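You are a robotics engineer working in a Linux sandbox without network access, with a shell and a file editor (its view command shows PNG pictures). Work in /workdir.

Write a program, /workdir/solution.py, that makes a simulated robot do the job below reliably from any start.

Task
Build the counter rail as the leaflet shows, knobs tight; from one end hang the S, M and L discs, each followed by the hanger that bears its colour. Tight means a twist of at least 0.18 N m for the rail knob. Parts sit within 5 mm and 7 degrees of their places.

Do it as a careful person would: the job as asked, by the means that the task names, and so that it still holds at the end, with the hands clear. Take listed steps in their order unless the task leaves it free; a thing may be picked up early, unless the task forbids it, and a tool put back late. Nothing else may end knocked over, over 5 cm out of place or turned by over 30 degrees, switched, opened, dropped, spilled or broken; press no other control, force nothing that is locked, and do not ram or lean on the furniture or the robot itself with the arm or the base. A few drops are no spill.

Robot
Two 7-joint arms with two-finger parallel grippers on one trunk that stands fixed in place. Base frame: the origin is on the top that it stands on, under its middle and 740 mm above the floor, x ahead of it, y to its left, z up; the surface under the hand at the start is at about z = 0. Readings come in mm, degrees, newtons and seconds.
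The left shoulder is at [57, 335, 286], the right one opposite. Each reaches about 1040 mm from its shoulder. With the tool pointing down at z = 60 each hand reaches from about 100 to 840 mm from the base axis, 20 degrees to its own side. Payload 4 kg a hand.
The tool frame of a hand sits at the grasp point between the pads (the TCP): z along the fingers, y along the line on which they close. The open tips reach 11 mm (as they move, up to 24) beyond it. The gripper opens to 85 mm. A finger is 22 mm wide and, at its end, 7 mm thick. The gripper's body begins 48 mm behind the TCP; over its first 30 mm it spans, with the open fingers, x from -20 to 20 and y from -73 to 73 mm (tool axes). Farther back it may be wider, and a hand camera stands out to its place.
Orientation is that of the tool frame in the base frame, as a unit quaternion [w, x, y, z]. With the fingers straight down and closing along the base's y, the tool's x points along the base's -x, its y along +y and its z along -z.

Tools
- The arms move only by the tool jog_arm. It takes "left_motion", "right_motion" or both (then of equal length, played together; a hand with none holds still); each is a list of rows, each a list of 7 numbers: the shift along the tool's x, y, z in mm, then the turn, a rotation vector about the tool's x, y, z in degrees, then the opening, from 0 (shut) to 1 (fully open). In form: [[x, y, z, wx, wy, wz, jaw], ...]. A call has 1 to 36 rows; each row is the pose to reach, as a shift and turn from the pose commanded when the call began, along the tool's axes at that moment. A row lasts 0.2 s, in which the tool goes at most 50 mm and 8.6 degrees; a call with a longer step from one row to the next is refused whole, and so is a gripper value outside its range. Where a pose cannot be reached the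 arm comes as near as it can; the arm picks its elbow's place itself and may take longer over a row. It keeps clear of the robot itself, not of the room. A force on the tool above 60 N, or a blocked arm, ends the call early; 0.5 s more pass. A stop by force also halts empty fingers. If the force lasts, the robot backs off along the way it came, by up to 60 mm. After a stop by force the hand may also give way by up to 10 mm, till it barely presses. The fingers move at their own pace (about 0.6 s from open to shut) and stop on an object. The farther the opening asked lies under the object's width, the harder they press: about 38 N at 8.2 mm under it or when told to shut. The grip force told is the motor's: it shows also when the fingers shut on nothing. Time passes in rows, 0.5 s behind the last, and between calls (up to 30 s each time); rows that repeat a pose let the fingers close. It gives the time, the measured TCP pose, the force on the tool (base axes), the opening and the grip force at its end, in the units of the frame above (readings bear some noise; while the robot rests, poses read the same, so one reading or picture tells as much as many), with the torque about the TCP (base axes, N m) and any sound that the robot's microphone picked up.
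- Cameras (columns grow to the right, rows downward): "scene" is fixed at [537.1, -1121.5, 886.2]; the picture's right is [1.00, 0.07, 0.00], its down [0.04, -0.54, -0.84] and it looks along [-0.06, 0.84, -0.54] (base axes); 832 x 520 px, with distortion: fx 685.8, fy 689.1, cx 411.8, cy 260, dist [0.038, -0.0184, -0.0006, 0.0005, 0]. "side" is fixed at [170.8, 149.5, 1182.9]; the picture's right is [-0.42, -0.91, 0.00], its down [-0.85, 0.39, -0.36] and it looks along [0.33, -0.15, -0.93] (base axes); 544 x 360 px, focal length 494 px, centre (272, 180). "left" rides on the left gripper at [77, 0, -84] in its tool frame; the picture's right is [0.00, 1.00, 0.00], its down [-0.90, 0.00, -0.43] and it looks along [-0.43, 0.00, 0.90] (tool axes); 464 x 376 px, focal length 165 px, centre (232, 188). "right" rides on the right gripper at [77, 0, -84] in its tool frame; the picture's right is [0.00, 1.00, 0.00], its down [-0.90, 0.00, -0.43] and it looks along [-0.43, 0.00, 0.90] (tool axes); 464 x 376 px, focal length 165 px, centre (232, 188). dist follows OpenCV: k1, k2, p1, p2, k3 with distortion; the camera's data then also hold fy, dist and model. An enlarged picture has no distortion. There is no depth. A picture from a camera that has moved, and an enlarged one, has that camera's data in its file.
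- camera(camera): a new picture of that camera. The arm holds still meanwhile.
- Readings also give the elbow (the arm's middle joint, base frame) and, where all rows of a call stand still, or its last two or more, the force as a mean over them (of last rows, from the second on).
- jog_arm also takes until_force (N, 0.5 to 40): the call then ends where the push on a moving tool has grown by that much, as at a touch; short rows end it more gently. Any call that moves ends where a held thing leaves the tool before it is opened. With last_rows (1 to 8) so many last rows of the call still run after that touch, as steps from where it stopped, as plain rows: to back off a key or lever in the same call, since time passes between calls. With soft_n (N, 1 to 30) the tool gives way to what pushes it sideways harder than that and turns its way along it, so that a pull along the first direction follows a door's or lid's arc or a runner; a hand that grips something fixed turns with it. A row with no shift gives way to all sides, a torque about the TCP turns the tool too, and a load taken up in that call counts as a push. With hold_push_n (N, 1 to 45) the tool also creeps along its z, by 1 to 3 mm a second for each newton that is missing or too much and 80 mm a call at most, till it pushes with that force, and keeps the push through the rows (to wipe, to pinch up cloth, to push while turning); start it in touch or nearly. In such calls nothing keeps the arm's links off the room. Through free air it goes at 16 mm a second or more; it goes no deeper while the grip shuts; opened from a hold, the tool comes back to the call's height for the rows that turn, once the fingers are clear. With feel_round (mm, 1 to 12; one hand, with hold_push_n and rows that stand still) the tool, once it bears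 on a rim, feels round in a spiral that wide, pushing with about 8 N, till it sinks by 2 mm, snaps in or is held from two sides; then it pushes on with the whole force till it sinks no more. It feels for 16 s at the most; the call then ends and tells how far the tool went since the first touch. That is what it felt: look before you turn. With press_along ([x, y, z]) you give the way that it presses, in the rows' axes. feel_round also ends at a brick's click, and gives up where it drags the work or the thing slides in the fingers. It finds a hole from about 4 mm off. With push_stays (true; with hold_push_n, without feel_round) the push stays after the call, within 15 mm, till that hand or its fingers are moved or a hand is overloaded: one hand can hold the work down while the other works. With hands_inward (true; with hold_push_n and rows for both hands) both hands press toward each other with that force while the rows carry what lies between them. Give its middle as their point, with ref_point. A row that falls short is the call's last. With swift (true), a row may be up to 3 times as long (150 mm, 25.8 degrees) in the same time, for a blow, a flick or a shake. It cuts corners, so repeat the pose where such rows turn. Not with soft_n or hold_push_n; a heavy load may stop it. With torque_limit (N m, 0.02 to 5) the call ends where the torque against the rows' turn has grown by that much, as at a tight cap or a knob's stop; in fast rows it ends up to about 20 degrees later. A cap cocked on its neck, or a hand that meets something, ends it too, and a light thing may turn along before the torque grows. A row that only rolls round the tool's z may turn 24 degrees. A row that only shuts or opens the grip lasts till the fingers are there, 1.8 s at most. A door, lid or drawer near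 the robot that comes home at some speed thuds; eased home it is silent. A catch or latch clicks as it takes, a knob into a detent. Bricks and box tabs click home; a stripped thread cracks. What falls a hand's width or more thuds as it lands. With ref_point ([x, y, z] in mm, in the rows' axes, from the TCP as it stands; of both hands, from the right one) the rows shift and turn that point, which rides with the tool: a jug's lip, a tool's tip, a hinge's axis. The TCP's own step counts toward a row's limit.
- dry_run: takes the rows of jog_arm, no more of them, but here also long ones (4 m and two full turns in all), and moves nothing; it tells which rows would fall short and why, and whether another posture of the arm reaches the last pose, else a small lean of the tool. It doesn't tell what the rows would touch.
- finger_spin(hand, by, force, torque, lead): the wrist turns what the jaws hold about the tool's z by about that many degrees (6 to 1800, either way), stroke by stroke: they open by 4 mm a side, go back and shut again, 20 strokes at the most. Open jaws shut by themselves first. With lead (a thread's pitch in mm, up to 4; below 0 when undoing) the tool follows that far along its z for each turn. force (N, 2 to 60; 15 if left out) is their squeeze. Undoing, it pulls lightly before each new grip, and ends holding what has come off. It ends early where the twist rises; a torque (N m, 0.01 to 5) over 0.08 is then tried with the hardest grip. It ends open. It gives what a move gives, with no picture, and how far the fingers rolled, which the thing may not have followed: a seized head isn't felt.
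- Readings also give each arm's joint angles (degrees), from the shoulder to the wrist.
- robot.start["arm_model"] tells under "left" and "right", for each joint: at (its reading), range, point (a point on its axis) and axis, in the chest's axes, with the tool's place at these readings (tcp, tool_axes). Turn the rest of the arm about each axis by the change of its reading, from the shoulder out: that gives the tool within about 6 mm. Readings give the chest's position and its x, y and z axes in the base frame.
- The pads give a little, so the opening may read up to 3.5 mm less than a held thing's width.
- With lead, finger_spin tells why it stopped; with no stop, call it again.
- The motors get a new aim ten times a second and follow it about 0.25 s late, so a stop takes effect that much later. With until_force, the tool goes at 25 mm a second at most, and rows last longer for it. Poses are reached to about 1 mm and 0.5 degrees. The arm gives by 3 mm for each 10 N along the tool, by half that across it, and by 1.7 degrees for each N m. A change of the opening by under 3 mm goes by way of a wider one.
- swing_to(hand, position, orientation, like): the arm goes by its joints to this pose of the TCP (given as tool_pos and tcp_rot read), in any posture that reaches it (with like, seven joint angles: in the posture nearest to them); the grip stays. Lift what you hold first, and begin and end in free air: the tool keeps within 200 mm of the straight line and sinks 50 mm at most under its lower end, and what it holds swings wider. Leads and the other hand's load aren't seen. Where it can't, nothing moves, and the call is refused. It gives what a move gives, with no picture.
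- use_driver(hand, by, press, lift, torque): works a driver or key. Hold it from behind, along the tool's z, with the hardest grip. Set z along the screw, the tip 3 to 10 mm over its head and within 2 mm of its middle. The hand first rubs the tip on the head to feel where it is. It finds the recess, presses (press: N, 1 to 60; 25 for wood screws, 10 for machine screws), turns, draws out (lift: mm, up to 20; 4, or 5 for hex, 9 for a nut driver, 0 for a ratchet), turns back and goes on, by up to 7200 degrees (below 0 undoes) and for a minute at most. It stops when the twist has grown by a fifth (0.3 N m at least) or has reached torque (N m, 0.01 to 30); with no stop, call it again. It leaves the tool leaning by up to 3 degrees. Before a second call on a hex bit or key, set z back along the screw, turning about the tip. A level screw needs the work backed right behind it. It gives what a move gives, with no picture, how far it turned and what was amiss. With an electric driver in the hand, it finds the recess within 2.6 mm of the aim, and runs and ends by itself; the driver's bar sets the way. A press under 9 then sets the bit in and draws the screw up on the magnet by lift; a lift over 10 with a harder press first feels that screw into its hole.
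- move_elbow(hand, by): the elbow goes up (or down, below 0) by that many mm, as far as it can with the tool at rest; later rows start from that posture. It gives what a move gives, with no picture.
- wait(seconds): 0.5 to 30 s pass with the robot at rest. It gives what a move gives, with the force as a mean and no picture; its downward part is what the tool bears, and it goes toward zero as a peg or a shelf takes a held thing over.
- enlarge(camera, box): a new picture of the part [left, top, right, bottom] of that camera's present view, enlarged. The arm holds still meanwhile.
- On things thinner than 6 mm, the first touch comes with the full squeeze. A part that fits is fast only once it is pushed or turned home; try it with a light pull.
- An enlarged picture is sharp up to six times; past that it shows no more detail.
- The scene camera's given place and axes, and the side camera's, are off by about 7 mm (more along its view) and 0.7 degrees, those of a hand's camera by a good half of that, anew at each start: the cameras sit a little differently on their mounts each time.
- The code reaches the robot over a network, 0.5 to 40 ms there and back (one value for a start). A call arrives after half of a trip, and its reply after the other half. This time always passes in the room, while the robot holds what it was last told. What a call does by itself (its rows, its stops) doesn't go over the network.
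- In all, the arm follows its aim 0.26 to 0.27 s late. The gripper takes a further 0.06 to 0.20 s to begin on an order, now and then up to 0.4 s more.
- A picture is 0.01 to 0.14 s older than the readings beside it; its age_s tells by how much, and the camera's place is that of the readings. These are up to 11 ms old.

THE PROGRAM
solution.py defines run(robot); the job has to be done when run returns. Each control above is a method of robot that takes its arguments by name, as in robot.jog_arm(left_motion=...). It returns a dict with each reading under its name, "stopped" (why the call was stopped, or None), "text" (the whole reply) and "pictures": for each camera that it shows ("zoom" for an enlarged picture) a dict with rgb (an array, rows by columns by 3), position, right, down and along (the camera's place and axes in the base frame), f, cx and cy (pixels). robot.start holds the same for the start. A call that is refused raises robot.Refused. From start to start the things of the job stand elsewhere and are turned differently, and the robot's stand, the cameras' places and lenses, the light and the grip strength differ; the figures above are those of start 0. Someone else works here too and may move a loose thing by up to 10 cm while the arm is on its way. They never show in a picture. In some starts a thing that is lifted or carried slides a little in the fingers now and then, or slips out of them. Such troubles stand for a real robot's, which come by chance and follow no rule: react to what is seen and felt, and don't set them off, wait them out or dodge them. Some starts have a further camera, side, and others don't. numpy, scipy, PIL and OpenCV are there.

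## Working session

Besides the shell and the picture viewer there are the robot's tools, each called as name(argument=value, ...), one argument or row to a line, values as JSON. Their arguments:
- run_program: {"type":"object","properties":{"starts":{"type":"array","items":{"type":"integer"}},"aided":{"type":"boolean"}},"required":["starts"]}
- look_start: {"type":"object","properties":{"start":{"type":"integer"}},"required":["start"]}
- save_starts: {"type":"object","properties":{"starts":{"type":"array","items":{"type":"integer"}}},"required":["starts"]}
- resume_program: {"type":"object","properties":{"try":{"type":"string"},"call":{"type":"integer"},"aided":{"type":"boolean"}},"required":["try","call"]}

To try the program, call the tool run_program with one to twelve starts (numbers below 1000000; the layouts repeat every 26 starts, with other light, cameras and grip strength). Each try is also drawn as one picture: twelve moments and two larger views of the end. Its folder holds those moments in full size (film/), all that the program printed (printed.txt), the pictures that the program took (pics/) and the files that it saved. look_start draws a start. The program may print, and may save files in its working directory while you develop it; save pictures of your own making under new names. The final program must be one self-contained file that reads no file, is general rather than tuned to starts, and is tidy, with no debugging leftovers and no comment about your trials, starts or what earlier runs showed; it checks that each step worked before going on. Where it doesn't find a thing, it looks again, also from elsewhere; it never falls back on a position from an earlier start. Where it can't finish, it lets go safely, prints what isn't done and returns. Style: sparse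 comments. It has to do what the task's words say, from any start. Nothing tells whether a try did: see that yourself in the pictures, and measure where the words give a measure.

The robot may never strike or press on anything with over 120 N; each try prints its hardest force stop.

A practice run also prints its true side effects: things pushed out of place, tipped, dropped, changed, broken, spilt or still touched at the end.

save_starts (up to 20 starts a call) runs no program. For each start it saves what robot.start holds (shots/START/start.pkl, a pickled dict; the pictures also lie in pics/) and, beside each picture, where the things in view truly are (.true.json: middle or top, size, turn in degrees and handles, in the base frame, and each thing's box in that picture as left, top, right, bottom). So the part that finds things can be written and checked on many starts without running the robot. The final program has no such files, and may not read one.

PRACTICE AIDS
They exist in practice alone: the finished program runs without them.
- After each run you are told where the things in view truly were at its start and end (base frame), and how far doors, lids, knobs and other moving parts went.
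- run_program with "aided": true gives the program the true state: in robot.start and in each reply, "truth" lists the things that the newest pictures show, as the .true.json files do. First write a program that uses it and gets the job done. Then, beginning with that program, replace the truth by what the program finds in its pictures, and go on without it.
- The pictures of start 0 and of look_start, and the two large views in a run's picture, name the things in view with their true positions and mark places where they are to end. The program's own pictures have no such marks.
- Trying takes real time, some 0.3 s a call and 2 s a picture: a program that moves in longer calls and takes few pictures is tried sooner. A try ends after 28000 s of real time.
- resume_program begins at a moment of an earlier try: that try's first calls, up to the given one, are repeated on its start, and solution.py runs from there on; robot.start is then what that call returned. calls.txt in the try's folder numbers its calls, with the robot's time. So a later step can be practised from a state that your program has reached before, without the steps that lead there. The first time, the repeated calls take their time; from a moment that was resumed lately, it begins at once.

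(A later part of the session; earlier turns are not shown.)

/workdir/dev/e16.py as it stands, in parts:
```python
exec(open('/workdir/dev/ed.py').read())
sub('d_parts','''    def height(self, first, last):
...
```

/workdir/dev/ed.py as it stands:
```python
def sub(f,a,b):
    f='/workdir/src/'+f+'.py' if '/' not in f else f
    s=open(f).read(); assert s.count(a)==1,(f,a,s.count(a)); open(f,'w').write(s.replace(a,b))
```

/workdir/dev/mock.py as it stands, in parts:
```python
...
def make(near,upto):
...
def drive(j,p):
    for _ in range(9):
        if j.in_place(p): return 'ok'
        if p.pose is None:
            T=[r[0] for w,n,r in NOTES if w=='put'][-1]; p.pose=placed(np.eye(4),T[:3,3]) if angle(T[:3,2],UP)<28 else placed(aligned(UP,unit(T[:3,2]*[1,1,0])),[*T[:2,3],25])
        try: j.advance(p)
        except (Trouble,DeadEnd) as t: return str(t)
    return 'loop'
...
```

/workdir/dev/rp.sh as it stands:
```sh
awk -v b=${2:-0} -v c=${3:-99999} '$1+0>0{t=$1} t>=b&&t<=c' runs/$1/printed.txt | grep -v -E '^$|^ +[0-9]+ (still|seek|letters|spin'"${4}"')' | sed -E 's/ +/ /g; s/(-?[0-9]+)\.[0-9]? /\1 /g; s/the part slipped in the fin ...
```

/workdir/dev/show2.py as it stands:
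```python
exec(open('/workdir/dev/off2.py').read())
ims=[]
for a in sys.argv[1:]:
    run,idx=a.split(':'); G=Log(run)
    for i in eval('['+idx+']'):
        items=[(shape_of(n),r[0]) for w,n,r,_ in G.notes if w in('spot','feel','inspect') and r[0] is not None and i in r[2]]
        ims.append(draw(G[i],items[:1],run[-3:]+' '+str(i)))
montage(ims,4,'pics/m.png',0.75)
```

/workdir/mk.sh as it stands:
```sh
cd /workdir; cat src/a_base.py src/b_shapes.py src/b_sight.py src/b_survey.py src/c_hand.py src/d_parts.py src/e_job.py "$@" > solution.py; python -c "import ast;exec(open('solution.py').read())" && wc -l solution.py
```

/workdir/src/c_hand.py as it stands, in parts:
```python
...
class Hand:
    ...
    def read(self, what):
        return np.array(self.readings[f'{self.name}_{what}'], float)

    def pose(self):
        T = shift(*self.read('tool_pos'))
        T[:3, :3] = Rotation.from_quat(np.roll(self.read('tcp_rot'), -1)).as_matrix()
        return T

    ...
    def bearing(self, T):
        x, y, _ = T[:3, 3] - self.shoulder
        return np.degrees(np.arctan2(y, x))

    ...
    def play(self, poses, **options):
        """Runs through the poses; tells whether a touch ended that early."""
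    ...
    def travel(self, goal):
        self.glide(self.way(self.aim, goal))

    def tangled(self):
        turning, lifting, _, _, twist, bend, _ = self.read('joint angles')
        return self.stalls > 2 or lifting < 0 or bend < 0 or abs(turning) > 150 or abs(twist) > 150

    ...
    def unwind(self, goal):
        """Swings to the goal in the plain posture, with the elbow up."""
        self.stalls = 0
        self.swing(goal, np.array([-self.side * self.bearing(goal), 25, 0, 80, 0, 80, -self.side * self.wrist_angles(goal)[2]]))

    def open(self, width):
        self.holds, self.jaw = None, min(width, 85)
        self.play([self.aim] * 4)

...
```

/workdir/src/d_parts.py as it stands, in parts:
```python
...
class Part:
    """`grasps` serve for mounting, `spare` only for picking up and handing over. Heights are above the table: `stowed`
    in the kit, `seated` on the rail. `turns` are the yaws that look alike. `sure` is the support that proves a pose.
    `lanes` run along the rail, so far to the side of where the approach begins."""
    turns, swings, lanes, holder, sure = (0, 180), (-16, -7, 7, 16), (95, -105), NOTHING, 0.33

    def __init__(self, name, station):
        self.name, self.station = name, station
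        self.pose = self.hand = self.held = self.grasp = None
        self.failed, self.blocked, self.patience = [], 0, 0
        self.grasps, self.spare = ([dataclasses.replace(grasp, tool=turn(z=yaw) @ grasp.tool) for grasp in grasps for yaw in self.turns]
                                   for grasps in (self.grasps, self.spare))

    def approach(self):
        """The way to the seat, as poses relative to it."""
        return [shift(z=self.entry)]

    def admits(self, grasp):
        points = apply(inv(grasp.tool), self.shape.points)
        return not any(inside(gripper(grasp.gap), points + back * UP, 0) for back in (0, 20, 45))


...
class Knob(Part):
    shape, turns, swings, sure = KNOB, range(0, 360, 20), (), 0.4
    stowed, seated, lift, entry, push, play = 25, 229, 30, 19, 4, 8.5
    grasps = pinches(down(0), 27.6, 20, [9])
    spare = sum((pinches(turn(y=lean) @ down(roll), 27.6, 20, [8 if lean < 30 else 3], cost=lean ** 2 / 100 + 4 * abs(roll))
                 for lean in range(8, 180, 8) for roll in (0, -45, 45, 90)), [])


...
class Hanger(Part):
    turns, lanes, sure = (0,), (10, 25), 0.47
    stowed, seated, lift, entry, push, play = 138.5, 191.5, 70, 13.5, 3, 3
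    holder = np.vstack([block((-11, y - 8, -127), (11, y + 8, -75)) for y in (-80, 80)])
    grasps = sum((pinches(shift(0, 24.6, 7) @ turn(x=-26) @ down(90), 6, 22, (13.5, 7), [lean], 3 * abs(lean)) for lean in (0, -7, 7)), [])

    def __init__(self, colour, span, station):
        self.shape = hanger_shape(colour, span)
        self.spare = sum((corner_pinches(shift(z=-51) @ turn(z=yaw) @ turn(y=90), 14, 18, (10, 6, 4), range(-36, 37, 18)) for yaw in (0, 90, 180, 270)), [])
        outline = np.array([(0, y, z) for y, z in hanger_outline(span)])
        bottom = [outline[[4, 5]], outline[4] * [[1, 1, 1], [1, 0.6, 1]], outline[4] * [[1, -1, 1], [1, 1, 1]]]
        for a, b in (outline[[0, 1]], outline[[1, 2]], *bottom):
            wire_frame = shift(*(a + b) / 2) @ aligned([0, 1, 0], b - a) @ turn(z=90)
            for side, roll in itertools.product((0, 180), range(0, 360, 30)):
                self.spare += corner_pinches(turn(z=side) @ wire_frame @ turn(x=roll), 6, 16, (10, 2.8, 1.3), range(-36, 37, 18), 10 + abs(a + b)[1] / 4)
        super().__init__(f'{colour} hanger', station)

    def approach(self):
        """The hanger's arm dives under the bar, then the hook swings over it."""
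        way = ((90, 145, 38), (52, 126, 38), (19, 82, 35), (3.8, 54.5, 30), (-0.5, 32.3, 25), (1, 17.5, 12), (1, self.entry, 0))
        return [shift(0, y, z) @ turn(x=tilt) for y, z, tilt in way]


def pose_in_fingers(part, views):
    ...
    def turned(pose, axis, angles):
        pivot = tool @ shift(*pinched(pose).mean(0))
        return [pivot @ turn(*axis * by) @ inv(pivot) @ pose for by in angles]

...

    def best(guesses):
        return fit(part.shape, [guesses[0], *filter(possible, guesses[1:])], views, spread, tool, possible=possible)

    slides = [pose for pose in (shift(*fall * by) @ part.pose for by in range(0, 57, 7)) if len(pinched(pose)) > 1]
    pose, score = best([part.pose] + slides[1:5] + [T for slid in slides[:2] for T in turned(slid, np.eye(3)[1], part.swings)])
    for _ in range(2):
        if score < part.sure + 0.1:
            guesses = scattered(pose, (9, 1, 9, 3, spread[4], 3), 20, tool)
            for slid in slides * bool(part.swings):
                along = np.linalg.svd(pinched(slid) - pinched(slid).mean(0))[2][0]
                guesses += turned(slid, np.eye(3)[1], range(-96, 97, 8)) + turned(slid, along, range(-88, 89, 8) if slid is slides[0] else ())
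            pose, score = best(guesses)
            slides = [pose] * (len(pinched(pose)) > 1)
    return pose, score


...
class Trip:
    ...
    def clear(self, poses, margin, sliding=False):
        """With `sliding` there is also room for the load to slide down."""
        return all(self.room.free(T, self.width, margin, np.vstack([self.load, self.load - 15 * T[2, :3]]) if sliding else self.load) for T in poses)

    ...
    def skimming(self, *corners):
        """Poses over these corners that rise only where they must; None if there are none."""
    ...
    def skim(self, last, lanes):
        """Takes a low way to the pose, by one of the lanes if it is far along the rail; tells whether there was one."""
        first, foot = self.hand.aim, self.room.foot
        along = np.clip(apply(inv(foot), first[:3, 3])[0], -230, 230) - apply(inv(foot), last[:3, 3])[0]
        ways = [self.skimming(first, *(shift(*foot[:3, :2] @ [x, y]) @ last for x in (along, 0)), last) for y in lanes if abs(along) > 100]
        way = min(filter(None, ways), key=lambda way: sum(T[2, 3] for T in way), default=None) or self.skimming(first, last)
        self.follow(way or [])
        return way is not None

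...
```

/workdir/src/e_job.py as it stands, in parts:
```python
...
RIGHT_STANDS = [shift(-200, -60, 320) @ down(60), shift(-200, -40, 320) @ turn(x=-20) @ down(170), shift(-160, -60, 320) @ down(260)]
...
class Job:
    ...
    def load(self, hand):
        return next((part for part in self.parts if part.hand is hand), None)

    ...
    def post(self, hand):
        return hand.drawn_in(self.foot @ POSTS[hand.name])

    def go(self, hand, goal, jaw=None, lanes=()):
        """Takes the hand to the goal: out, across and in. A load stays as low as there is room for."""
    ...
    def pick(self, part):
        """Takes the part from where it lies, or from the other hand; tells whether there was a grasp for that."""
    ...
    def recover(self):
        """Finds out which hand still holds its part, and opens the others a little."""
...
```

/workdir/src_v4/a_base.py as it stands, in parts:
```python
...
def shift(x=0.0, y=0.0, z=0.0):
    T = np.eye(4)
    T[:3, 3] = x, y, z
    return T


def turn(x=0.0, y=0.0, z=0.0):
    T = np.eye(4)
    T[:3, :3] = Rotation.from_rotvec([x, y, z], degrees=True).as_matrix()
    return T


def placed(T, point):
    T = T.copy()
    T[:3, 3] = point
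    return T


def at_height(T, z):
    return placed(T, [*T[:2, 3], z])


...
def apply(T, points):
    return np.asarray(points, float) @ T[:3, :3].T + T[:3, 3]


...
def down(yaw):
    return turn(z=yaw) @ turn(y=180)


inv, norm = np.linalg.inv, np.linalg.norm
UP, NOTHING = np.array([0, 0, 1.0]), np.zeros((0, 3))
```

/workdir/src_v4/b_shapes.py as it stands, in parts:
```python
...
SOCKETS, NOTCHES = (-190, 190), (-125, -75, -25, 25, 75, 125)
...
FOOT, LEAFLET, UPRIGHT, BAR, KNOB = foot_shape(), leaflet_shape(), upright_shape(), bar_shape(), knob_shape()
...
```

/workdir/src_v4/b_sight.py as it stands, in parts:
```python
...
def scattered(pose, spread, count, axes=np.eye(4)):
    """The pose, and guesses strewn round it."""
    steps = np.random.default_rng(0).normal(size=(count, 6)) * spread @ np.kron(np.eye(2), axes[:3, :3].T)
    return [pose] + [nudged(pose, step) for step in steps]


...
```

```bash
cd /workdir; python - <<'E'
import pickle,numpy as np
np.set_printoptions(suppress=True,precision=1,linewidth=200)
d=pickle.load(open('runs/039_start300/log.pkl','rb')); F=d['foot']; Fi=np.linalg.inv(F); print(F[:3,3], np.degrees(np.arctan2(F[1,0],F[0,0])))
last=None
for n,e in enumerate(d['log']):
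    if 138<e['t']<358 and e['t']!=last:
        last=e['t']; T=Fi@e['tools']['left'][0]
        print(n,e['t'],T[:3,3],round(np.degrees(np.arctan2(T[1,0],T[0,0])),1),e['tools']['left'][1],[((Fi@np.r_[t['centre'],1])[:3],t['yaw'],t['tilt']) for t in e['truth'] if 'upright' in t['name']][:1])
E
grep -E "^ +(140|151|173|243) feel" runs/039_start300/printed.txt; cat dev/refeel.py; sed -n '/^def fit/,/^def settle/p' src/b_sight.py
```

```text
[487.8  34.9   0. ] 44.969127310557106
67 140.5 [279.7  80.4 223.4] -88.8 16.0 [(array([280.1,  80.7, 155. ]), 46.0, 0)]
71 150.7 [-189.9    0.4  227.2] -90.0 16.0 [(array([-190.1,    0.5,  159. ]), 45.0, 0)]
75 173.3 [-189.1   -0.4  219.5] -171.2 16.0 [(array([-189.4,   -0.2,  151. ]), -36.0, 0)]
79 192.4 [-188.9    0.5  219.3] -172.3 16.0 [(array([-188.6,    0.5,  151. ]), -37.0, 0)]
83 211.1 [-188.5   -1.9  221.4] -172.9 16.0 [(array([-187.9,   -1.6,  153. ]), -38.0, 1)]
87 230.0 [-192.5    0.3  221.3] -173.4 16.0 [(array([-192.2,    1.2,  153. ]), -38.0, 1)]
91 235.9 [-191.    -2.8  218.9] -173.4 16.0 [(array([-190.1,   -2.3,  151. ]), -38.0, 1)]
95 242.6 [-189.9   -0.   227. ] -83.8 16.0 [(array([-190.8,   -0.2,  159. ]), 51.0, 0)]
99 249.8 [-189.7   -0.1  218.6] -84.2 16.0 [(array([-189.4,   -0.2,  151. ]), 51.0, 1)]
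103 268.7 [-190.6    2.5  220.7] -85.2 16.0 [(array([-190.8,    4.1,  153. ]), 50.0, 2)]
107 287.7 [-187.6    3.2  220.1] -85.6 16.0 [(array([-187.9,    2.7,  153. ]), 49.0, 2)]
111 306.8 [-190.1    0.5  219.4] -86.0 16.0 [(array([-190.1,    2. ,  153. ]), 49.0, 4)]
115 312.9 [-187.8    2.1  217. ] -85.5 16.0 [(array([-187.9,   -0.2,  151. ]), 49.0, 1)]
119 317.3 [-190.4    4.9  223.2] -86.1 16.0 [(array([-190.1,    0.5,  157. ]), 49.0, 0)]
123 331.6 [-189.8    4.3  216.7] -86.0 16.0 [(array([-190.1,    0.5,  151. ]), 49.0, 0)]
127 350.7 [-190.9    6.3  218.9] -86.8 16.0 [(array([-190.8,    4.1,  153. ]), 48.0, 2)]
   140 feel    first upright [279.3  80.1 229.1   0.1   0.  -88.8] 0.69 pics 67-70 -0.60 16.00
   151 feel    first upright [-190.2   -0.1  234.2   -0.2   -0.1   -8.7] 0.67 pics 71-74 -0.40 16.00
   173 feel    first upright [-189.    -0.3  225.2   -0.5    0.   -89.1] 0.66 pics 75-78 -0.90 16.00
   243 feel    first upright [-190.1   -0.3  233.5    0.2    0.1    0.5] 0.66 pics 95-98 -2.20 16.00
exec(open('/workdir/dev/off2.py').read())
def mk(name):
    k=name.split()
    return {'upright':lambda:Upright(name,0),'bar':lambda:Bar(name,0),'knob':lambda:Knob(name,0),'disc':lambda:Disc(k[0]),'hanger':lambda:Hanger(k[0],{'yellow':107,'green':122,'red':137}[k[0]],0)}[k[-1]]()
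ims=[]
for a in sys.argv[1:]:
    run,sel=a.split(':'); G=Log(run); prev=None
    for w,n,r,_ in G.notes:
        if w in('spot','feel') and r[0] is not None and r[2]:
            i=r[2][0]; tools=G.log[i]['tools']
            if w=='feel' and prev is not None and eval(sel):
                h=min(tools,key=lambda h:tools[h][1]); views=[G[k] for k in r[2]]
                class H: pose=lambda s:tools[h][0]; width=lambda s:tools[h][1]
                p=mk(n); p.hand=H(); p.pose=tools[h][0]@inv(prev[1][h][0])@prev[0]; t=time.time()
                pose,score=pose_in_fingers(p,views)
                print(run[-3:],i,n,G.loc(pose),f'{score:.2f} was {r[1]:.2f} moved {apart(pose,r[0]):.1f} {time.time()-t:.1f}s')
                if apart(pose,r[0])>3: ims+=[draw(v,[(p.shape,pose)],str(i)) for v in views[-4:]]
            prev=r[0],tools
if ims: montage(ims[:12],4,'pics/m.png',0.75)
def fit(shape, guesses, views, spread, axes=np.eye(4), reaches=(5, 4, 3, 2, 1.3, 0.8), possible=lambda pose: True):
    """The best pose near any of the guesses, with its support. The first guess has the benefit of the doubt."""
    poses = [refine(shape, guess, views, spread, axes, reaches) for guess in guesses]
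    scores = supports(shape, poses, views) * [possible(pose) for pose in poses]
    best = np.argmax(scores * np.r_[1.06, np.ones(len(poses) - 1)])
    return poses[best], scores[best]


def scattered(pose, spread, count, axes=np.eye(4)):
    """The pose, and guesses strewn round it."""
    steps = np.random.default_rng(0).normal(size=(count, 6)) * spread @ np.kron(np.eye(2), axes[:3, :3].T)
    return [pose] + [nudged(pose, step) for step in steps]


def settle(shape, pose, views, spread, twins=()):
```

```bash
cd /workdir; cat src/b_sight.py | sed -n 1,175p; export OMP_NUM_THREADS=1; python dev/show2.py 039_start300:71,72,73,74
```

```text
# Sight

TINTS = {'blue': (-0.5, -0.5, 1), 'green': (-0.7, 1, -0.3), 'red': (1, -0.7, -0.3), 'yellow': (0.4, 0.6, -1), 'dark': (-1, -0.5, 0)}


def ramp(value, zero, one):
    return np.clip((value - zero) / (one - zero), 0, 1)


def sample(image, pixels):
    flat = np.clip(pixels - 0.5, -5, 5000).astype(np.float32)
    return cv2.remap(image, flat[..., 0], flat[..., 1], cv2.INTER_LINEAR, borderMode=cv2.BORDER_REPLICATE)


class View:
    """A picture with its camera, and with the hands as they stood."""

    def __init__(self, picture, hands, owner=None):
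        self.f, self.centre = float(picture['f']), np.float32([picture['cx'], picture['cy']])
        self.picture, self.size, self.owner = picture['rgb'], picture['rgb'].shape[1::-1], owner
        self.given = shift(*picture['position'])
        self.given[:3, :3] = Rotation.from_matrix(np.c_[picture['right'], picture['down'], picture['along']]).as_matrix()
        if owner:
            self.given = placed(self.given @ inv(CAMERA), owner.read('tool_pos')) @ CAMERA
        self.blockers = [(inv(hand.pose()), gripper(hand.read('gripper_width'))[:-1 if hand is owner else None]) for hand in hands]

    def frame(self):
        return self.given @ self.owner.mount if self.owner else self.given

    def rgb(self):
        return cv2.GaussianBlur(np.float32(self.picture), (0, 0), 0.7) * np.float32(self.owner.balance if self.owner else 1) + 4

    def project(self, points):
        to_camera = inv(self.frame()).astype(points.dtype)
        local = points @ to_camera[:3, :3].T + to_camera[:3, 3]
        return self.centre + self.f * local[..., :2] / np.maximum(local[..., 2:], 1)

    def sees(self, points):
        pixels = self.project(points)
        seen = ((pixels > 3) & (pixels < np.array(self.size) - 3)).all(-1)
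        for to_tool, boxes in self.blockers:
            eye = apply(to_tool, self.frame()[:3, 3])
            ray = apply(to_tool, points[seen]) - eye + 1e-6
            t = (boxes[:, :, None] - eye) / ray
            enter, leave = t.min(1).max(-1), t.max(1).min(-1)
            seen[seen] = ~((enter < leave) & (leave > 0) & (enter < 1 - 4 / norm(ray, axis=1))).any(0)
        return seen

    def clear(self):
        """1 where the picture shows the room, 0 at its rim and on the hands."""
        rows, columns = np.mgrid[2:self.size[1]:4, 2:self.size[0]:4]
        rays = np.dstack([(np.dstack([columns, rows]) - self.centre) / self.f, np.ones(rows.shape)])
        return cv2.resize(self.sees(apply(self.frame(), 2000 * rays)).astype(np.float32), self.size)

    def ink(self, name):
        """How much each pixel looks like that material, from 0 to 1."""
        rgb = self.rgb()
        r, g, b = cv2.split(rgb)
        hue, saturation, value = cv2.split(cv2.cvtColor(rgb, cv2.COLOR_RGB2HSV))
        hue, light = hue - 360 * (hue > 180), np.log(value * (1 - saturation))
        return {
            'blue': lambda: ramp(1 - np.maximum(r, g) / b, 0.08, 0.4),
            'green': lambda: ramp(1 - np.maximum(r, b) / g, 0.06, 0.4),
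            'red': lambda: ramp(saturation, 0.5, 0.7) * ramp(abs(hue), 14, 8),
            'yellow': lambda: ramp(saturation, 0.55, 0.8) * ramp(abs(hue - 50), 20, 12),
            'wood': lambda: ramp(saturation, 0.15, 0.3) * ramp(abs(hue - 13), 17, 10),
            'dark': lambda: ramp(value / np.percentile(value, 85), 0.7, 0.35) * ramp(r - b, 55, 25),
            'metal': lambda: ramp(cv2.morphologyEx(light, cv2.MORPH_TOPHAT, np.ones((31, 31), np.uint8)), 0.15, 0.45) * ramp(saturation, 0.3, 0.15),
            'plumb': self.plumb,
        }[name]().astype(np.float32)

    def plumb(self):
        """Edges that could be upright lines."""
        rows, columns = np.indices(self.size[::-1])
        x, y, z = self.frame()[2, :3]
        way, slope = unit(np.dstack([x * self.f - z * (columns - self.centre[0]), y * self.f - z * (rows - self.centre[1])])), self.slope('any')
        return ramp(abs(slope[..., 0] * way[..., 1] - slope[..., 1] * way[..., 0]) - 3 * abs((slope * way).sum(-1)), 0.03, 0.15)

    @functools.lru_cache(maxsize=44)
    def slope(self, name):
        """The gradient toward that material; for 'any', that of whichever of brightness and warmth changes most."""
        rgb, gate = self.rgb(), 1
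        light = np.log(rgb + 10)
        if name == 'any':
            layers = [light[..., 0] * 5, light[..., 2] * 5, (light[..., 0] - light[..., 2]) * 9]
        elif name == 'bright':
            layers = [light.min(2) * 1.5]
        else:
            layers = [rgb @ np.float32(TINTS[name]) * float(3 / np.percentile(rgb, 85))]
            gate = cv2.dilate(self.ink(name), np.ones((7, 7), np.uint8))[..., None]
        slopes = np.array([np.stack(np.gradient(cv2.GaussianBlur(layer, (0, 0), 0.8))[::-1], -1) for layer in layers])
        return gate * np.take_along_axis(slopes, norm(slopes, axis=-1).argmax(0)[None, ..., None], 0)[0]

    def match(self, shape, pose, reach):
        """Pairs the shape's outline with edges up to `reach` mm away. Rows: point, outward way, offset, pixel size,
        edge strength, length."""
        eye, rows = apply(inv(pose), self.frame()[:3, 3]), [np.zeros((0, 10))]
        for ink, edges in shape.skins:
            sight = eye - edges[:, :3]
            front1, front2 = (edges[:, 3:6] * sight).sum(1), (edges[:, 6:9] * sight).sum(1)
            keep = front1 * front2 < 0
            if ink == 'any':
                keep |= (front1 > 0) & (front2 > 0) & ((edges[:, 3:6] * edges[:, 6:9]).sum(1) < 0.8)
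            keep[keep] = self.sees(apply(pose, edges[keep, :3])) & ~shape.hides(edges[keep, :3], eye)
            if not keep.any():
                continue
            edges, sight, front1, front2 = edges[keep], sight[keep], front1[keep, None], front2[keep, None]
            points = apply(pose, edges[:, :3])
            outward = unit((edges[:, 3:6] * front2 - edges[:, 6:9] * front1) * np.sign(front2 - front1)) @ pose[:3, :3].T
            pixels = self.project(points)
            step = self.project(points + 0.1 * outward) - pixels
            size, way = 0.1 / np.maximum(norm(step, axis=1), 1e-3), unit(step)
            span = reach + 1.5 * size[:, None]
            offsets = np.linspace(-1, 1, int(np.clip(2.5 * np.median(span / size[:, None]), 9, 90))) * span
            slope = sample(self.slope(ink), pixels[:, None] + (offsets / size[:, None])[..., None] * way[:, None])
            across = -(slope * way[:, None]).sum(-1)
            aslant = abs(slope[..., 0] * way[:, None, 1] - slope[..., 1] * way[:, None, 0])
            strength = np.maximum((abs(across) if ink == 'any' else across) - 0.7 * aslant, 0)
            before, here, after = strength[:, :-2], strength[:, 1:-1], strength[:, 2:]
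            peaks = (here >= before) * (here > after) * here / (here + 0.05)
            best = np.arange(len(points)), (peaks * np.exp(-(offsets[:, 1:-1] / span) ** 2)).argmax(1)
            fraction = (after - before)[best] / np.maximum(2 * (2 * here - before - after)[best], 1e-6)
            offset = offsets[:, 1:-1][best] + np.clip(fraction, -0.5, 0.5) * (offsets[:, 1] - offsets[:, 0])
            length = edges[:, 9] * norm(np.cross(unit(np.cross(edges[:, 3:6], edges[:, 6:9])), unit(sight)), axis=1)
            rows.append(np.c_[points, outward, offset, size, peaks[best], length])
        return np.vstack(rows)


def equations(rows, origin):
    """What matched edges say about a step of the shape: (Jacobian, offsets, weights)."""
    jacobian = np.c_[rows[:, 3:6], np.radians(np.cross(rows[:, :3] - origin, rows[:, 3:6]))]
    return jacobian, rows[:, 6], rows[:, 8] ** 2 * rows[:, 9] / (0.3 + rows[:, 7]) ** 2 / 10


def solve(jacobian, offsets, weights, slack, spread, pull=0):
    """Robust least squares; `spread` is how far each unknown is expected to stray, `pull` where to."""
    step, stiffness = np.zeros(jacobian.shape[1]), 1 / np.asarray(spread, float) ** 2
    for _ in range(3):
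        w = weights / (1 + ((offsets - jacobian @ step) / slack) ** 2)
        step = np.linalg.solve((jacobian.T * w) @ jacobian + np.diag(stiffness), jacobian.T @ (w * offsets) + stiffness * pull)
    return step


def supports(shape, poses, views):
    """For each pose, the share of the visible outline that lies on edges; less where it shows little of itself."""
    found, visible = np.zeros((2, len(poses)))
    for k, pose in enumerate(poses):
        *_, offset, size, strength, length = np.vstack([view.match(shape, pose, 0.8) for view in views]).T
        weights = length / (0.3 + size)
        found[k], visible[k] = weights @ (strength * np.exp(-(offset / (0.45 + 0.8 * size)) ** 2)), weights.sum()
    return found / (np.maximum(visible, 0.4 * visible.max()) + 8)


def refine(shape, pose, views, spread, axes, reaches):
    """`spread` is how far the pose may be off, along and about `axes`. The outline may also swell a little."""
    guess, basis = pose, np.kron(np.eye(2), axes[:3, :3])
    for reach in reaches:
        rows = np.vstack([view.match(shape, pose, reach) for view in views])
        jacobian, offsets, weights = equations(rows, pose[:3, 3])
        step = solve(np.c_[jacobian @ basis, np.ones(len(rows))], offsets, weights, reach / 2.5 + 0.4 * rows[:, 7],
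                     [*spread, 0.15], np.r_[between(pose, guess) @ basis, 0])
        pose = nudged(pose, basis @ step[:6])
    return pose


def fit(shape, guesses, views, spread, axes=np.eye(4), reaches=(5, 4, 3, 2, 1.3, 0.8), possible=lambda pose: True):
    """The best pose near any of the guesses, with its support. The first guess has the benefit of the doubt."""
    poses = [refine(shape, guess, views, spread, axes, reaches) for guess in guesses]
    scores = supports(shape, poses, views) * [possible(pose) for pose in poses]
    best = np.argmax(scores * np.r_[1.06, np.ones(len(poses) - 1)])
    return poses[best], scores[best]
```

View /workdir/pics/m.png

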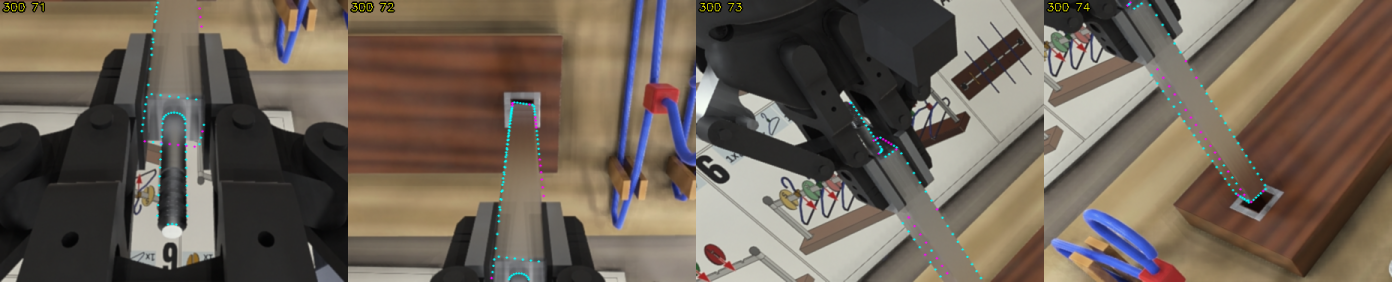

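```bash
cd /workdir; sh dev/rp.sh 039_start304 470 700 '|guess|elbow|foot|leaflet' | head -24; echo; sh dev/rp.sh 039_start304 1000 1300 '|elbow|foot|leaflet' | head -30; echo; sh dev/rp.sh 039_start308 860 1240 '|guess|elbow|foot' | head -34; echo;  sh dev/rp.sh 039_start307 1230 1275 '|guess|elbow|foot' | head -14
```

```text
 488 spot first knob [-190 -0 229 1 0 81 ] 0.72
 488 choose second knob left [367 -121 38 153 -76 22 ] 27.60 2.56
 495 spot second knob [376 -126 22 -1 4 107 ] 0.00
second knob: the second knob is not where it was
 575 inspect second knob [353 -74 25 0 -0 -45 ] 0.65
second knob: the second knob cannot be reached
 657 inspect second knob [353 -73 25 0 -0 -45 ] 0.65
 657 choose second knob left [349 -75 40 -164 44 -21.2] 27.60 182.56
 665 spot second knob [353 -73 24 0 -0 -44.9] 0.72
 670 spot second knob [352 -73 23 0 -0 -44.9] 0.70
 674 feel second knob [351 -71 54 0 0 -45 ] 0.63
 674 put second knob [210 -100 24 0 -0 -45 ] 16.24 68
 688 choose second knob left [210 -100 39 -151 96 -0 ] 27.60 0
 692 spot second knob [210 -100 24 0 0 -44.9] 0.77
 696 spot second knob [210 -100 24 0 0 -44.9] 0.60

 1005 feel red disc [329 -20 97 0 0 0.1] 0.63
red disc: slip
 1056 guess red disc [242 -15 34 53 38 72.8] 0.13
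 1094 inspect red disc [244 -11 39 -56 -53 59.7] 0.10
 1094 guess red disc [248 -7 36 33 34 -148.3] 0.14
 1123 inspect red disc [249 -7 46 64 -47 -158.2] 0.12
 1123 guess red disc [244 -9 45 -1 2 13.3] 0.13
 1150 inspect red disc [246 -9 41 -43 -11 34.7] 0.12
 1150 guess red disc [244 -19 57 108 -107 -17.8] 0.12
 1178 inspect red disc [244 -19 56 -78 56 -81.1] 0.12
 1225 guess red disc [244 -9 41 -11 94 13.3] 0.50
 1264 inspect red disc [244 -9 41 123 0 -131.2] 0.58
 1264 choose red disc left [244 -9 50 -179 -0 5.7] 76 20.00
red disc: the hand met something on its way
 1275 choose red disc left [244 -9 50 178 -23 -5.7] 76 25.00
 1284 spot red disc [243 -10 41 122 -0 -130.8] 0.60
 1289 spot red disc [243 -10 41 123 -0 -130.9] 0.51
 1294 feel red disc [243 -9 86 122 -0 -131.7] 0.50
 1294 offer red disc left [-81 31 340 77 -108 -3 ] [-100 8 356 -120 57 -6.9]

 864 feel yellow hanger [-333 -15 207 -0 0 0 ] 0.59
yellow hanger: slip
 923 leaflet None [45 190 0 -0 -0 5.9] 0.52
 974 inspect yellow hanger [-180 223 117 -3 29 0.6] 0.69
 974 choose yellow hanger right [-214 193 74 -109 117 23.6] 6 40.04
 1000 spot yellow hanger [-179 222 118 -4 29 0.7] 0.42
yellow hanger: the yellow hanger is not where it was
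 1063 leaflet None [45 190 0 -0 -0 5.9] 0.51
 1115 inspect yellow hanger [-180 222 117 -3 29 0.6] 0.69
 1115 choose yellow hanger right [-222 137 58 -104 127 19.5] 6 47.54
yellow hanger: the hand met something on its way
 1140 choose yellow hanger right [-222 137 58 -128 -104 -20.6] 6 47.54
 1155 spot yellow hanger [-180 223 117 -4 29 0.7] 0.52
 1160 spot yellow hanger [-180 223 117 -3 29 0.7] 0.75
 1167 feel yellow hanger [-180 224 187 -3 29 0.4] 0.59
 1167 offer yellow hanger right [-81 31 339 152 61 4.8] [32 117 365 52 -112 9 ]
 1176 feel yellow hanger [9 95 363 -24 25 -43.8] 0.76
 1176 choose yellow hanger left [34 117 361 49 -110 10 ] 6 0.00
 1188 spot yellow hanger [9 95 362 -24 25 -43.7] 0.74
 1194 spot yellow hanger [9 95 362 -24 25 -43.7] 0.74
 1209 feel yellow hanger [7 92 366 -23 25 -43.4] 0.53

 1240 SHORT left [-434 130 220 -66 159 -24.] [93 33 -6 81 22 70 -16.]
 1240 inspect green hanger [-392 -4 138 0 -1 -0.1] 0.65
 1240 choose green hanger left [-392 25 155 113 -113 27.5] 6 0.00
 1244 SHORT left [-432 127 221 -69 159 -23.] [92 32 -6 81 21 70 -18.]
green hanger: left hand out of reach, approached as far as the arm can: row 1 (row 1: the arm would meet the o
 1244 choose green hanger left [-392 25 155 112 111 -24.5] 6 0.00
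 1245 SHORT left [-430 125 221 -62 162 -23.] [91 32 -8 82 21 68 -12.]
green hanger: left hand out of reach, approached as far as the arm can: row 2 (row 2: the arm would meet the o
 1262 choose green hanger left [-392 25 155 113 -113 27.5] 6 0.00
 1274 spot green hanger [-392 -4 140 0 -1 0 ] 0.59
```

```bash
cd /workdir; python - <<'E'
exec(open('dev/ed.py').read())
sub('d_parts',"""    `lanes` run along the rail, so far to the side of where the approach begins.\"\"\"
    turns, swings, lanes, holder, sure = (0, 180), (-16, -7, 7, 16), (95, -105), NOTHING, 0.33
""","""    `swings` and `rolls` are the turns that it may make in the fingers. `lanes` run along the rail, so far to the side
    of where the approach begins.\"\"\"
    turns, swings, rolls, lanes, holder, sure = (0, 180), (-16, -7, 7, 16), (), (95, -105), NOTHING, 0.33
""")
sub('d_parts',"""    turns, lanes, sure = (0,), (10, 25), 0.47
""","""    turns, rolls, lanes, sure = (0,), range(-88, 89, 8), (10, 25), 0.47
""")
sub('d_parts',"""            guesses = scattered(pose, (9, 1, 9, 3, spread[4], 3), 20, tool)
""","""            guesses = scattered(pose, (9, 1, 9, 3 * bool(part.rolls), spread[4], 3 * bool(part.rolls)), 20, tool)
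""")
sub('d_parts',"""turned(slid, along, range(-88, 89, 8) if slid is slides[0] else ())""","""turned(slid, along, part.rolls if slid is slides[0] else ())""")
sub('d_parts',"""    shape, turns, swings, sure = KNOB, range(0, 360, 20), (), 0.4
""","""    shape, turns, swings, lanes, sure = KNOB, range(0, 360, 20), (), (95, -86, -105), 0.4
""")
sub('d_parts',"""        ways = [self.skimming(first, *(shift(*foot[:3, :2] @ [x, y]) @ last for x in (along, 0)), last) for y in lanes if abs(along) > 100]
""","""        ways = [self.skimming(first, *(placed(facing, last[:3, 3] + foot[:3, :2] @ [x, y]) for x in (along, 0)), last)
                for y in lanes for facing in (last, first) if abs(along) > 100]
""")
E
cat > dev/paths.py <<'E'
exec(open('/workdir/dev/rep2.py').read().rsplit("if __name__",1)[0])
for near in eval(ARGS[0]):
    J=make(near,0)
    for k,p in enumerate(J.parts):
        if k in eval(ARGS[1]): print(near,p.name); Hand.play=pl
        else: Hand.play=_p
        WARN.clear(); r=drive(J,p)
        if r!='ok' or WARN: print(p.name,r,WARN[:1])
        if k==max(eval(ARGS[1])): break
E
export OMP_NUM_THREADS=1; python dev/paths.py '[0]' '[0,3,4]' | grep -v 'load 99' | cut -c1-150
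```

```text
0 first upright
   left 8 280,80,190 280,80,200 280,80,210 280,80,220 [280  80 225] load 0 hand 27 arm 168 {'until_force': 12}
   left 21 280,80,235 192,95,225 96,95,225 1,95,225 -95,95,225 [-95  95 225] load 18 hand 51 arm 170 {}
   left 12 -114,95,225 -171,95,225 -190,76,245 -190,19,245 [-190    0  227] load 12 hand 84 arm 169 {}
   left 4 -190,0,218 -190,0,208 -190,0,199 -190,0,189 [-190    0  189] load 3 hand 61 arm 167 {}
0 first knob
   left 6 279,-123,45 279,-123,50 279,-123,55 279,-123,60 279,-123,65 279,-123,70 [ 279 -123   70] load 53 hand 22 arm 97 {'until_force': 12}
   left 5 279,-123,70 261,-117,70 244,-111,70 226,-104,70 209,-98,70 [209 -98  70] load 33 hand 22 arm 101 {}
   left 9 209,-98,66 209,-98,58 209,-98,50 209,-98,42 209,-98,34 [209 -98  34] load 32 hand 13 arm 118 {'until_force': 3}
   left 6 210,-100,44 210,-100,49 210,-100,54 210,-100,59 210,-100,64 210,-100,69 [ 210 -100   69] load 32 hand 19 arm 101 {'until_force': 12}
   left 3 208,-97,69 207,-94,69 205,-91,69 [205 -91  69] load 24 hand 17 arm 107 {}
   left 3 203,-88,69 201,-85,69 200,-82,79 [200 -82  79] load 19 hand 12 arm 113 {'until_force': 6}
   left 21 198,-79,79 193,-70,149 145,-91,89 50,-105,89 -50,-105,89 [ -50 -105   89] load 19 hand 14 arm 119 {}
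   left 21 -70,-105,89 -170,-105,89 -190,-95,174 -190,-72,229 -190,-39,259 [-190  -39  259] load 25 hand 17 arm 128 {}
   left 6 -190,-33,269 -190,-26,269 -190,-20,279 -190,-13,279 -190,-7,279 -190,0,279 [-190    0  279] load 21 hand 20 arm 165 {}
   left 2 -190,0,253 -190,0,244 [-190    0  244] load 1 hand 5 arm 170 {}
0 second knob
   left 6 368,-121,45 368,-121,50 368,-121,55 368,-121,60 368,-121,65 368,-121,70 [ 368 -121   70] load 55 hand 22 arm 95 {'until_force': 12}
   left 7 350,-119,70 332,-116,70 314,-114,80 296,-111,80 278,-108,90 260,-106,90 242,-103,90 [ 242 -103   90] load 41 hand 14 arm 108 {}
   left 3 224,-101,90 206,-98,90 206,-98,70 [206 -98  70] load 33 hand 9 arm 131 {'until_force': 6}
   left 9 206,-98,66 206,-98,58 206,-98,50 206,-98,42 206,-98,34 [206 -98  34] load 31 hand 2 arm 124 {'until_force': 3}
   left 6 210,-100,44 210,-100,49 210,-100,54 210,-100,59 210,-100,64 210,-100,69 [ 210 -100   69] load 31 hand 17 arm 101 {'until_force': 12}
   left 3 208,-91,69 207,-86,69 207,-85,89 [207 -85  89] load 20 hand 11 arm 110 {'until_force': 6}
   left 3 207,-84,109 207,-83,129 206,-82,149 [206 -82 149] load 32 hand 15 arm 120 {}
   left 2 205,-77,149 205,-76,169 [205 -76 169] load 54 hand 14 arm 128 {'until_force': 6}
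   left 9 205,-74,189 204,-70,219 203,-64,229 201,-55,239 199,-45,249 [199 -45 249] load 26 hand 17 arm 132 {}
   left 3 198,-41,249 197,-36,259 196,-32,269 [196 -32 269] load 22 hand 13 arm 149 {'until_force': 6}
   left 7 195,-27,269 195,-23,279 194,-18,279 193,-14,279 192,-9,279 191,-5,279 190,0,279 [190   0 279] load 22 hand 20 arm 154 {}
   left 2 190,0,253 190,0,244 [190   0 244] load 2 hand 5 arm 161 {}
```

```bash
cd /workdir; cat > dev/knobdrop.py <<'E'

import random
np.set_printoptions(suppress=True, precision=0)
def note(*a): pass
Job.spot = lambda s, p, *a, **k: 0
def run(robot):
    j = Job(robot); tr = robot.start['truth']; rng = random.Random(str(robot.start['left_joint angles']))
    for h in j.hands:
        h.travel(at_height(h.aim, 345))
        if h.tangled(): h.unwind(at_height(h.aim, 400))
    c = [t for t in tr if 'rail foot' in t['name']][0]['centre']
    F = j.foot = shift(*c[:2]) @ turn(z=45); Fi = inv(F)
    for d, x in zip(j.discs, NOTCHES[::2]): d.station = x
    j.hangers = [Hanger(d.colour, s, x) for d, s, x in zip(j.discs, (107, 122, 137), NOTCHES[1::2])]
    for p, xy in zip(j.parts, [(280,80),(370,80),(0,-130),(280,-125),(370,-125),(385,-20),(275,-20),(330,-20),(-334,-20),(-389,-20),(-279,-20)]): p.pose = F @ shift(*xy, p.stowed)
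    j.holders = np.vstack([apply(p.pose, p.holder) for p in j.parts]); j.leaflet = F @ shift(0, 170)
    j.right.travel(F @ RIGHT_STANDS[0]); j.right.travel(j.post(j.right))
    def find(knob):
        other = j.knobs[1 - j.knobs.index(knob)]
        for cam in ('left', 'right', 'scene'):
            for t in robot.camera(camera=cam)['truth']:
                if 'knob' in t['name'] and norm(np.array(t['centre']) - other.pose[:3, 3]) > 15: return t
    first = rng.choice([1, -1])
    for knob in j.knobs:
        for trial in range(9):
            try:
                j.recover()
                if not knob.hand and not j.pick(knob): print('   unreachable'); break
                hand = knob.hand; side = first * (-1) ** (trial + j.knobs.index(knob))
                y, z = rng.choice([(105, 100), (95, 160), (85, 190), (72, 215), (60, 230), (45, 245), (25, 255)]); x = rng.choice([-190, 170])
                T = placed(down(hand.bearing(F @ shift(x)) + 180), apply(F, [x, side * (y + 8), z + 10]))
                j.go(hand, T)
                hand.holds, hand.jaw = None, 34; A = hand.aim
                hand.play([shift(*F[:3, :3] @ [0, -side * 4 * k, 5 * k]) @ A for k in range(1, 5)]); knob.hand = None
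                robot.wait(seconds=3); knob.pose = shift(z=-999)
                t = find(knob)
                print('DROP', side, x, y, z, 'first' if trial == 0 else 'again', '->', t and (apply(Fi, t['centre']), t['tilt']))
                if t is None: break
                knob.pose = shift(*t['centre'])
                if t['centre'][2] < -20: break
            except Trouble as e:
                print('   ', e); j.recover()
                if not knob.hand:
                    knob.pose = shift(z=-999); t = find(knob)
                    if t is None or t['centre'][2] < -20: break
                    knob.pose = shift(*t['centre'])
    print('\n' * 2500)
E
sh mk.sh dev/knobdrop.py
```

```text
1790 solution.py
```

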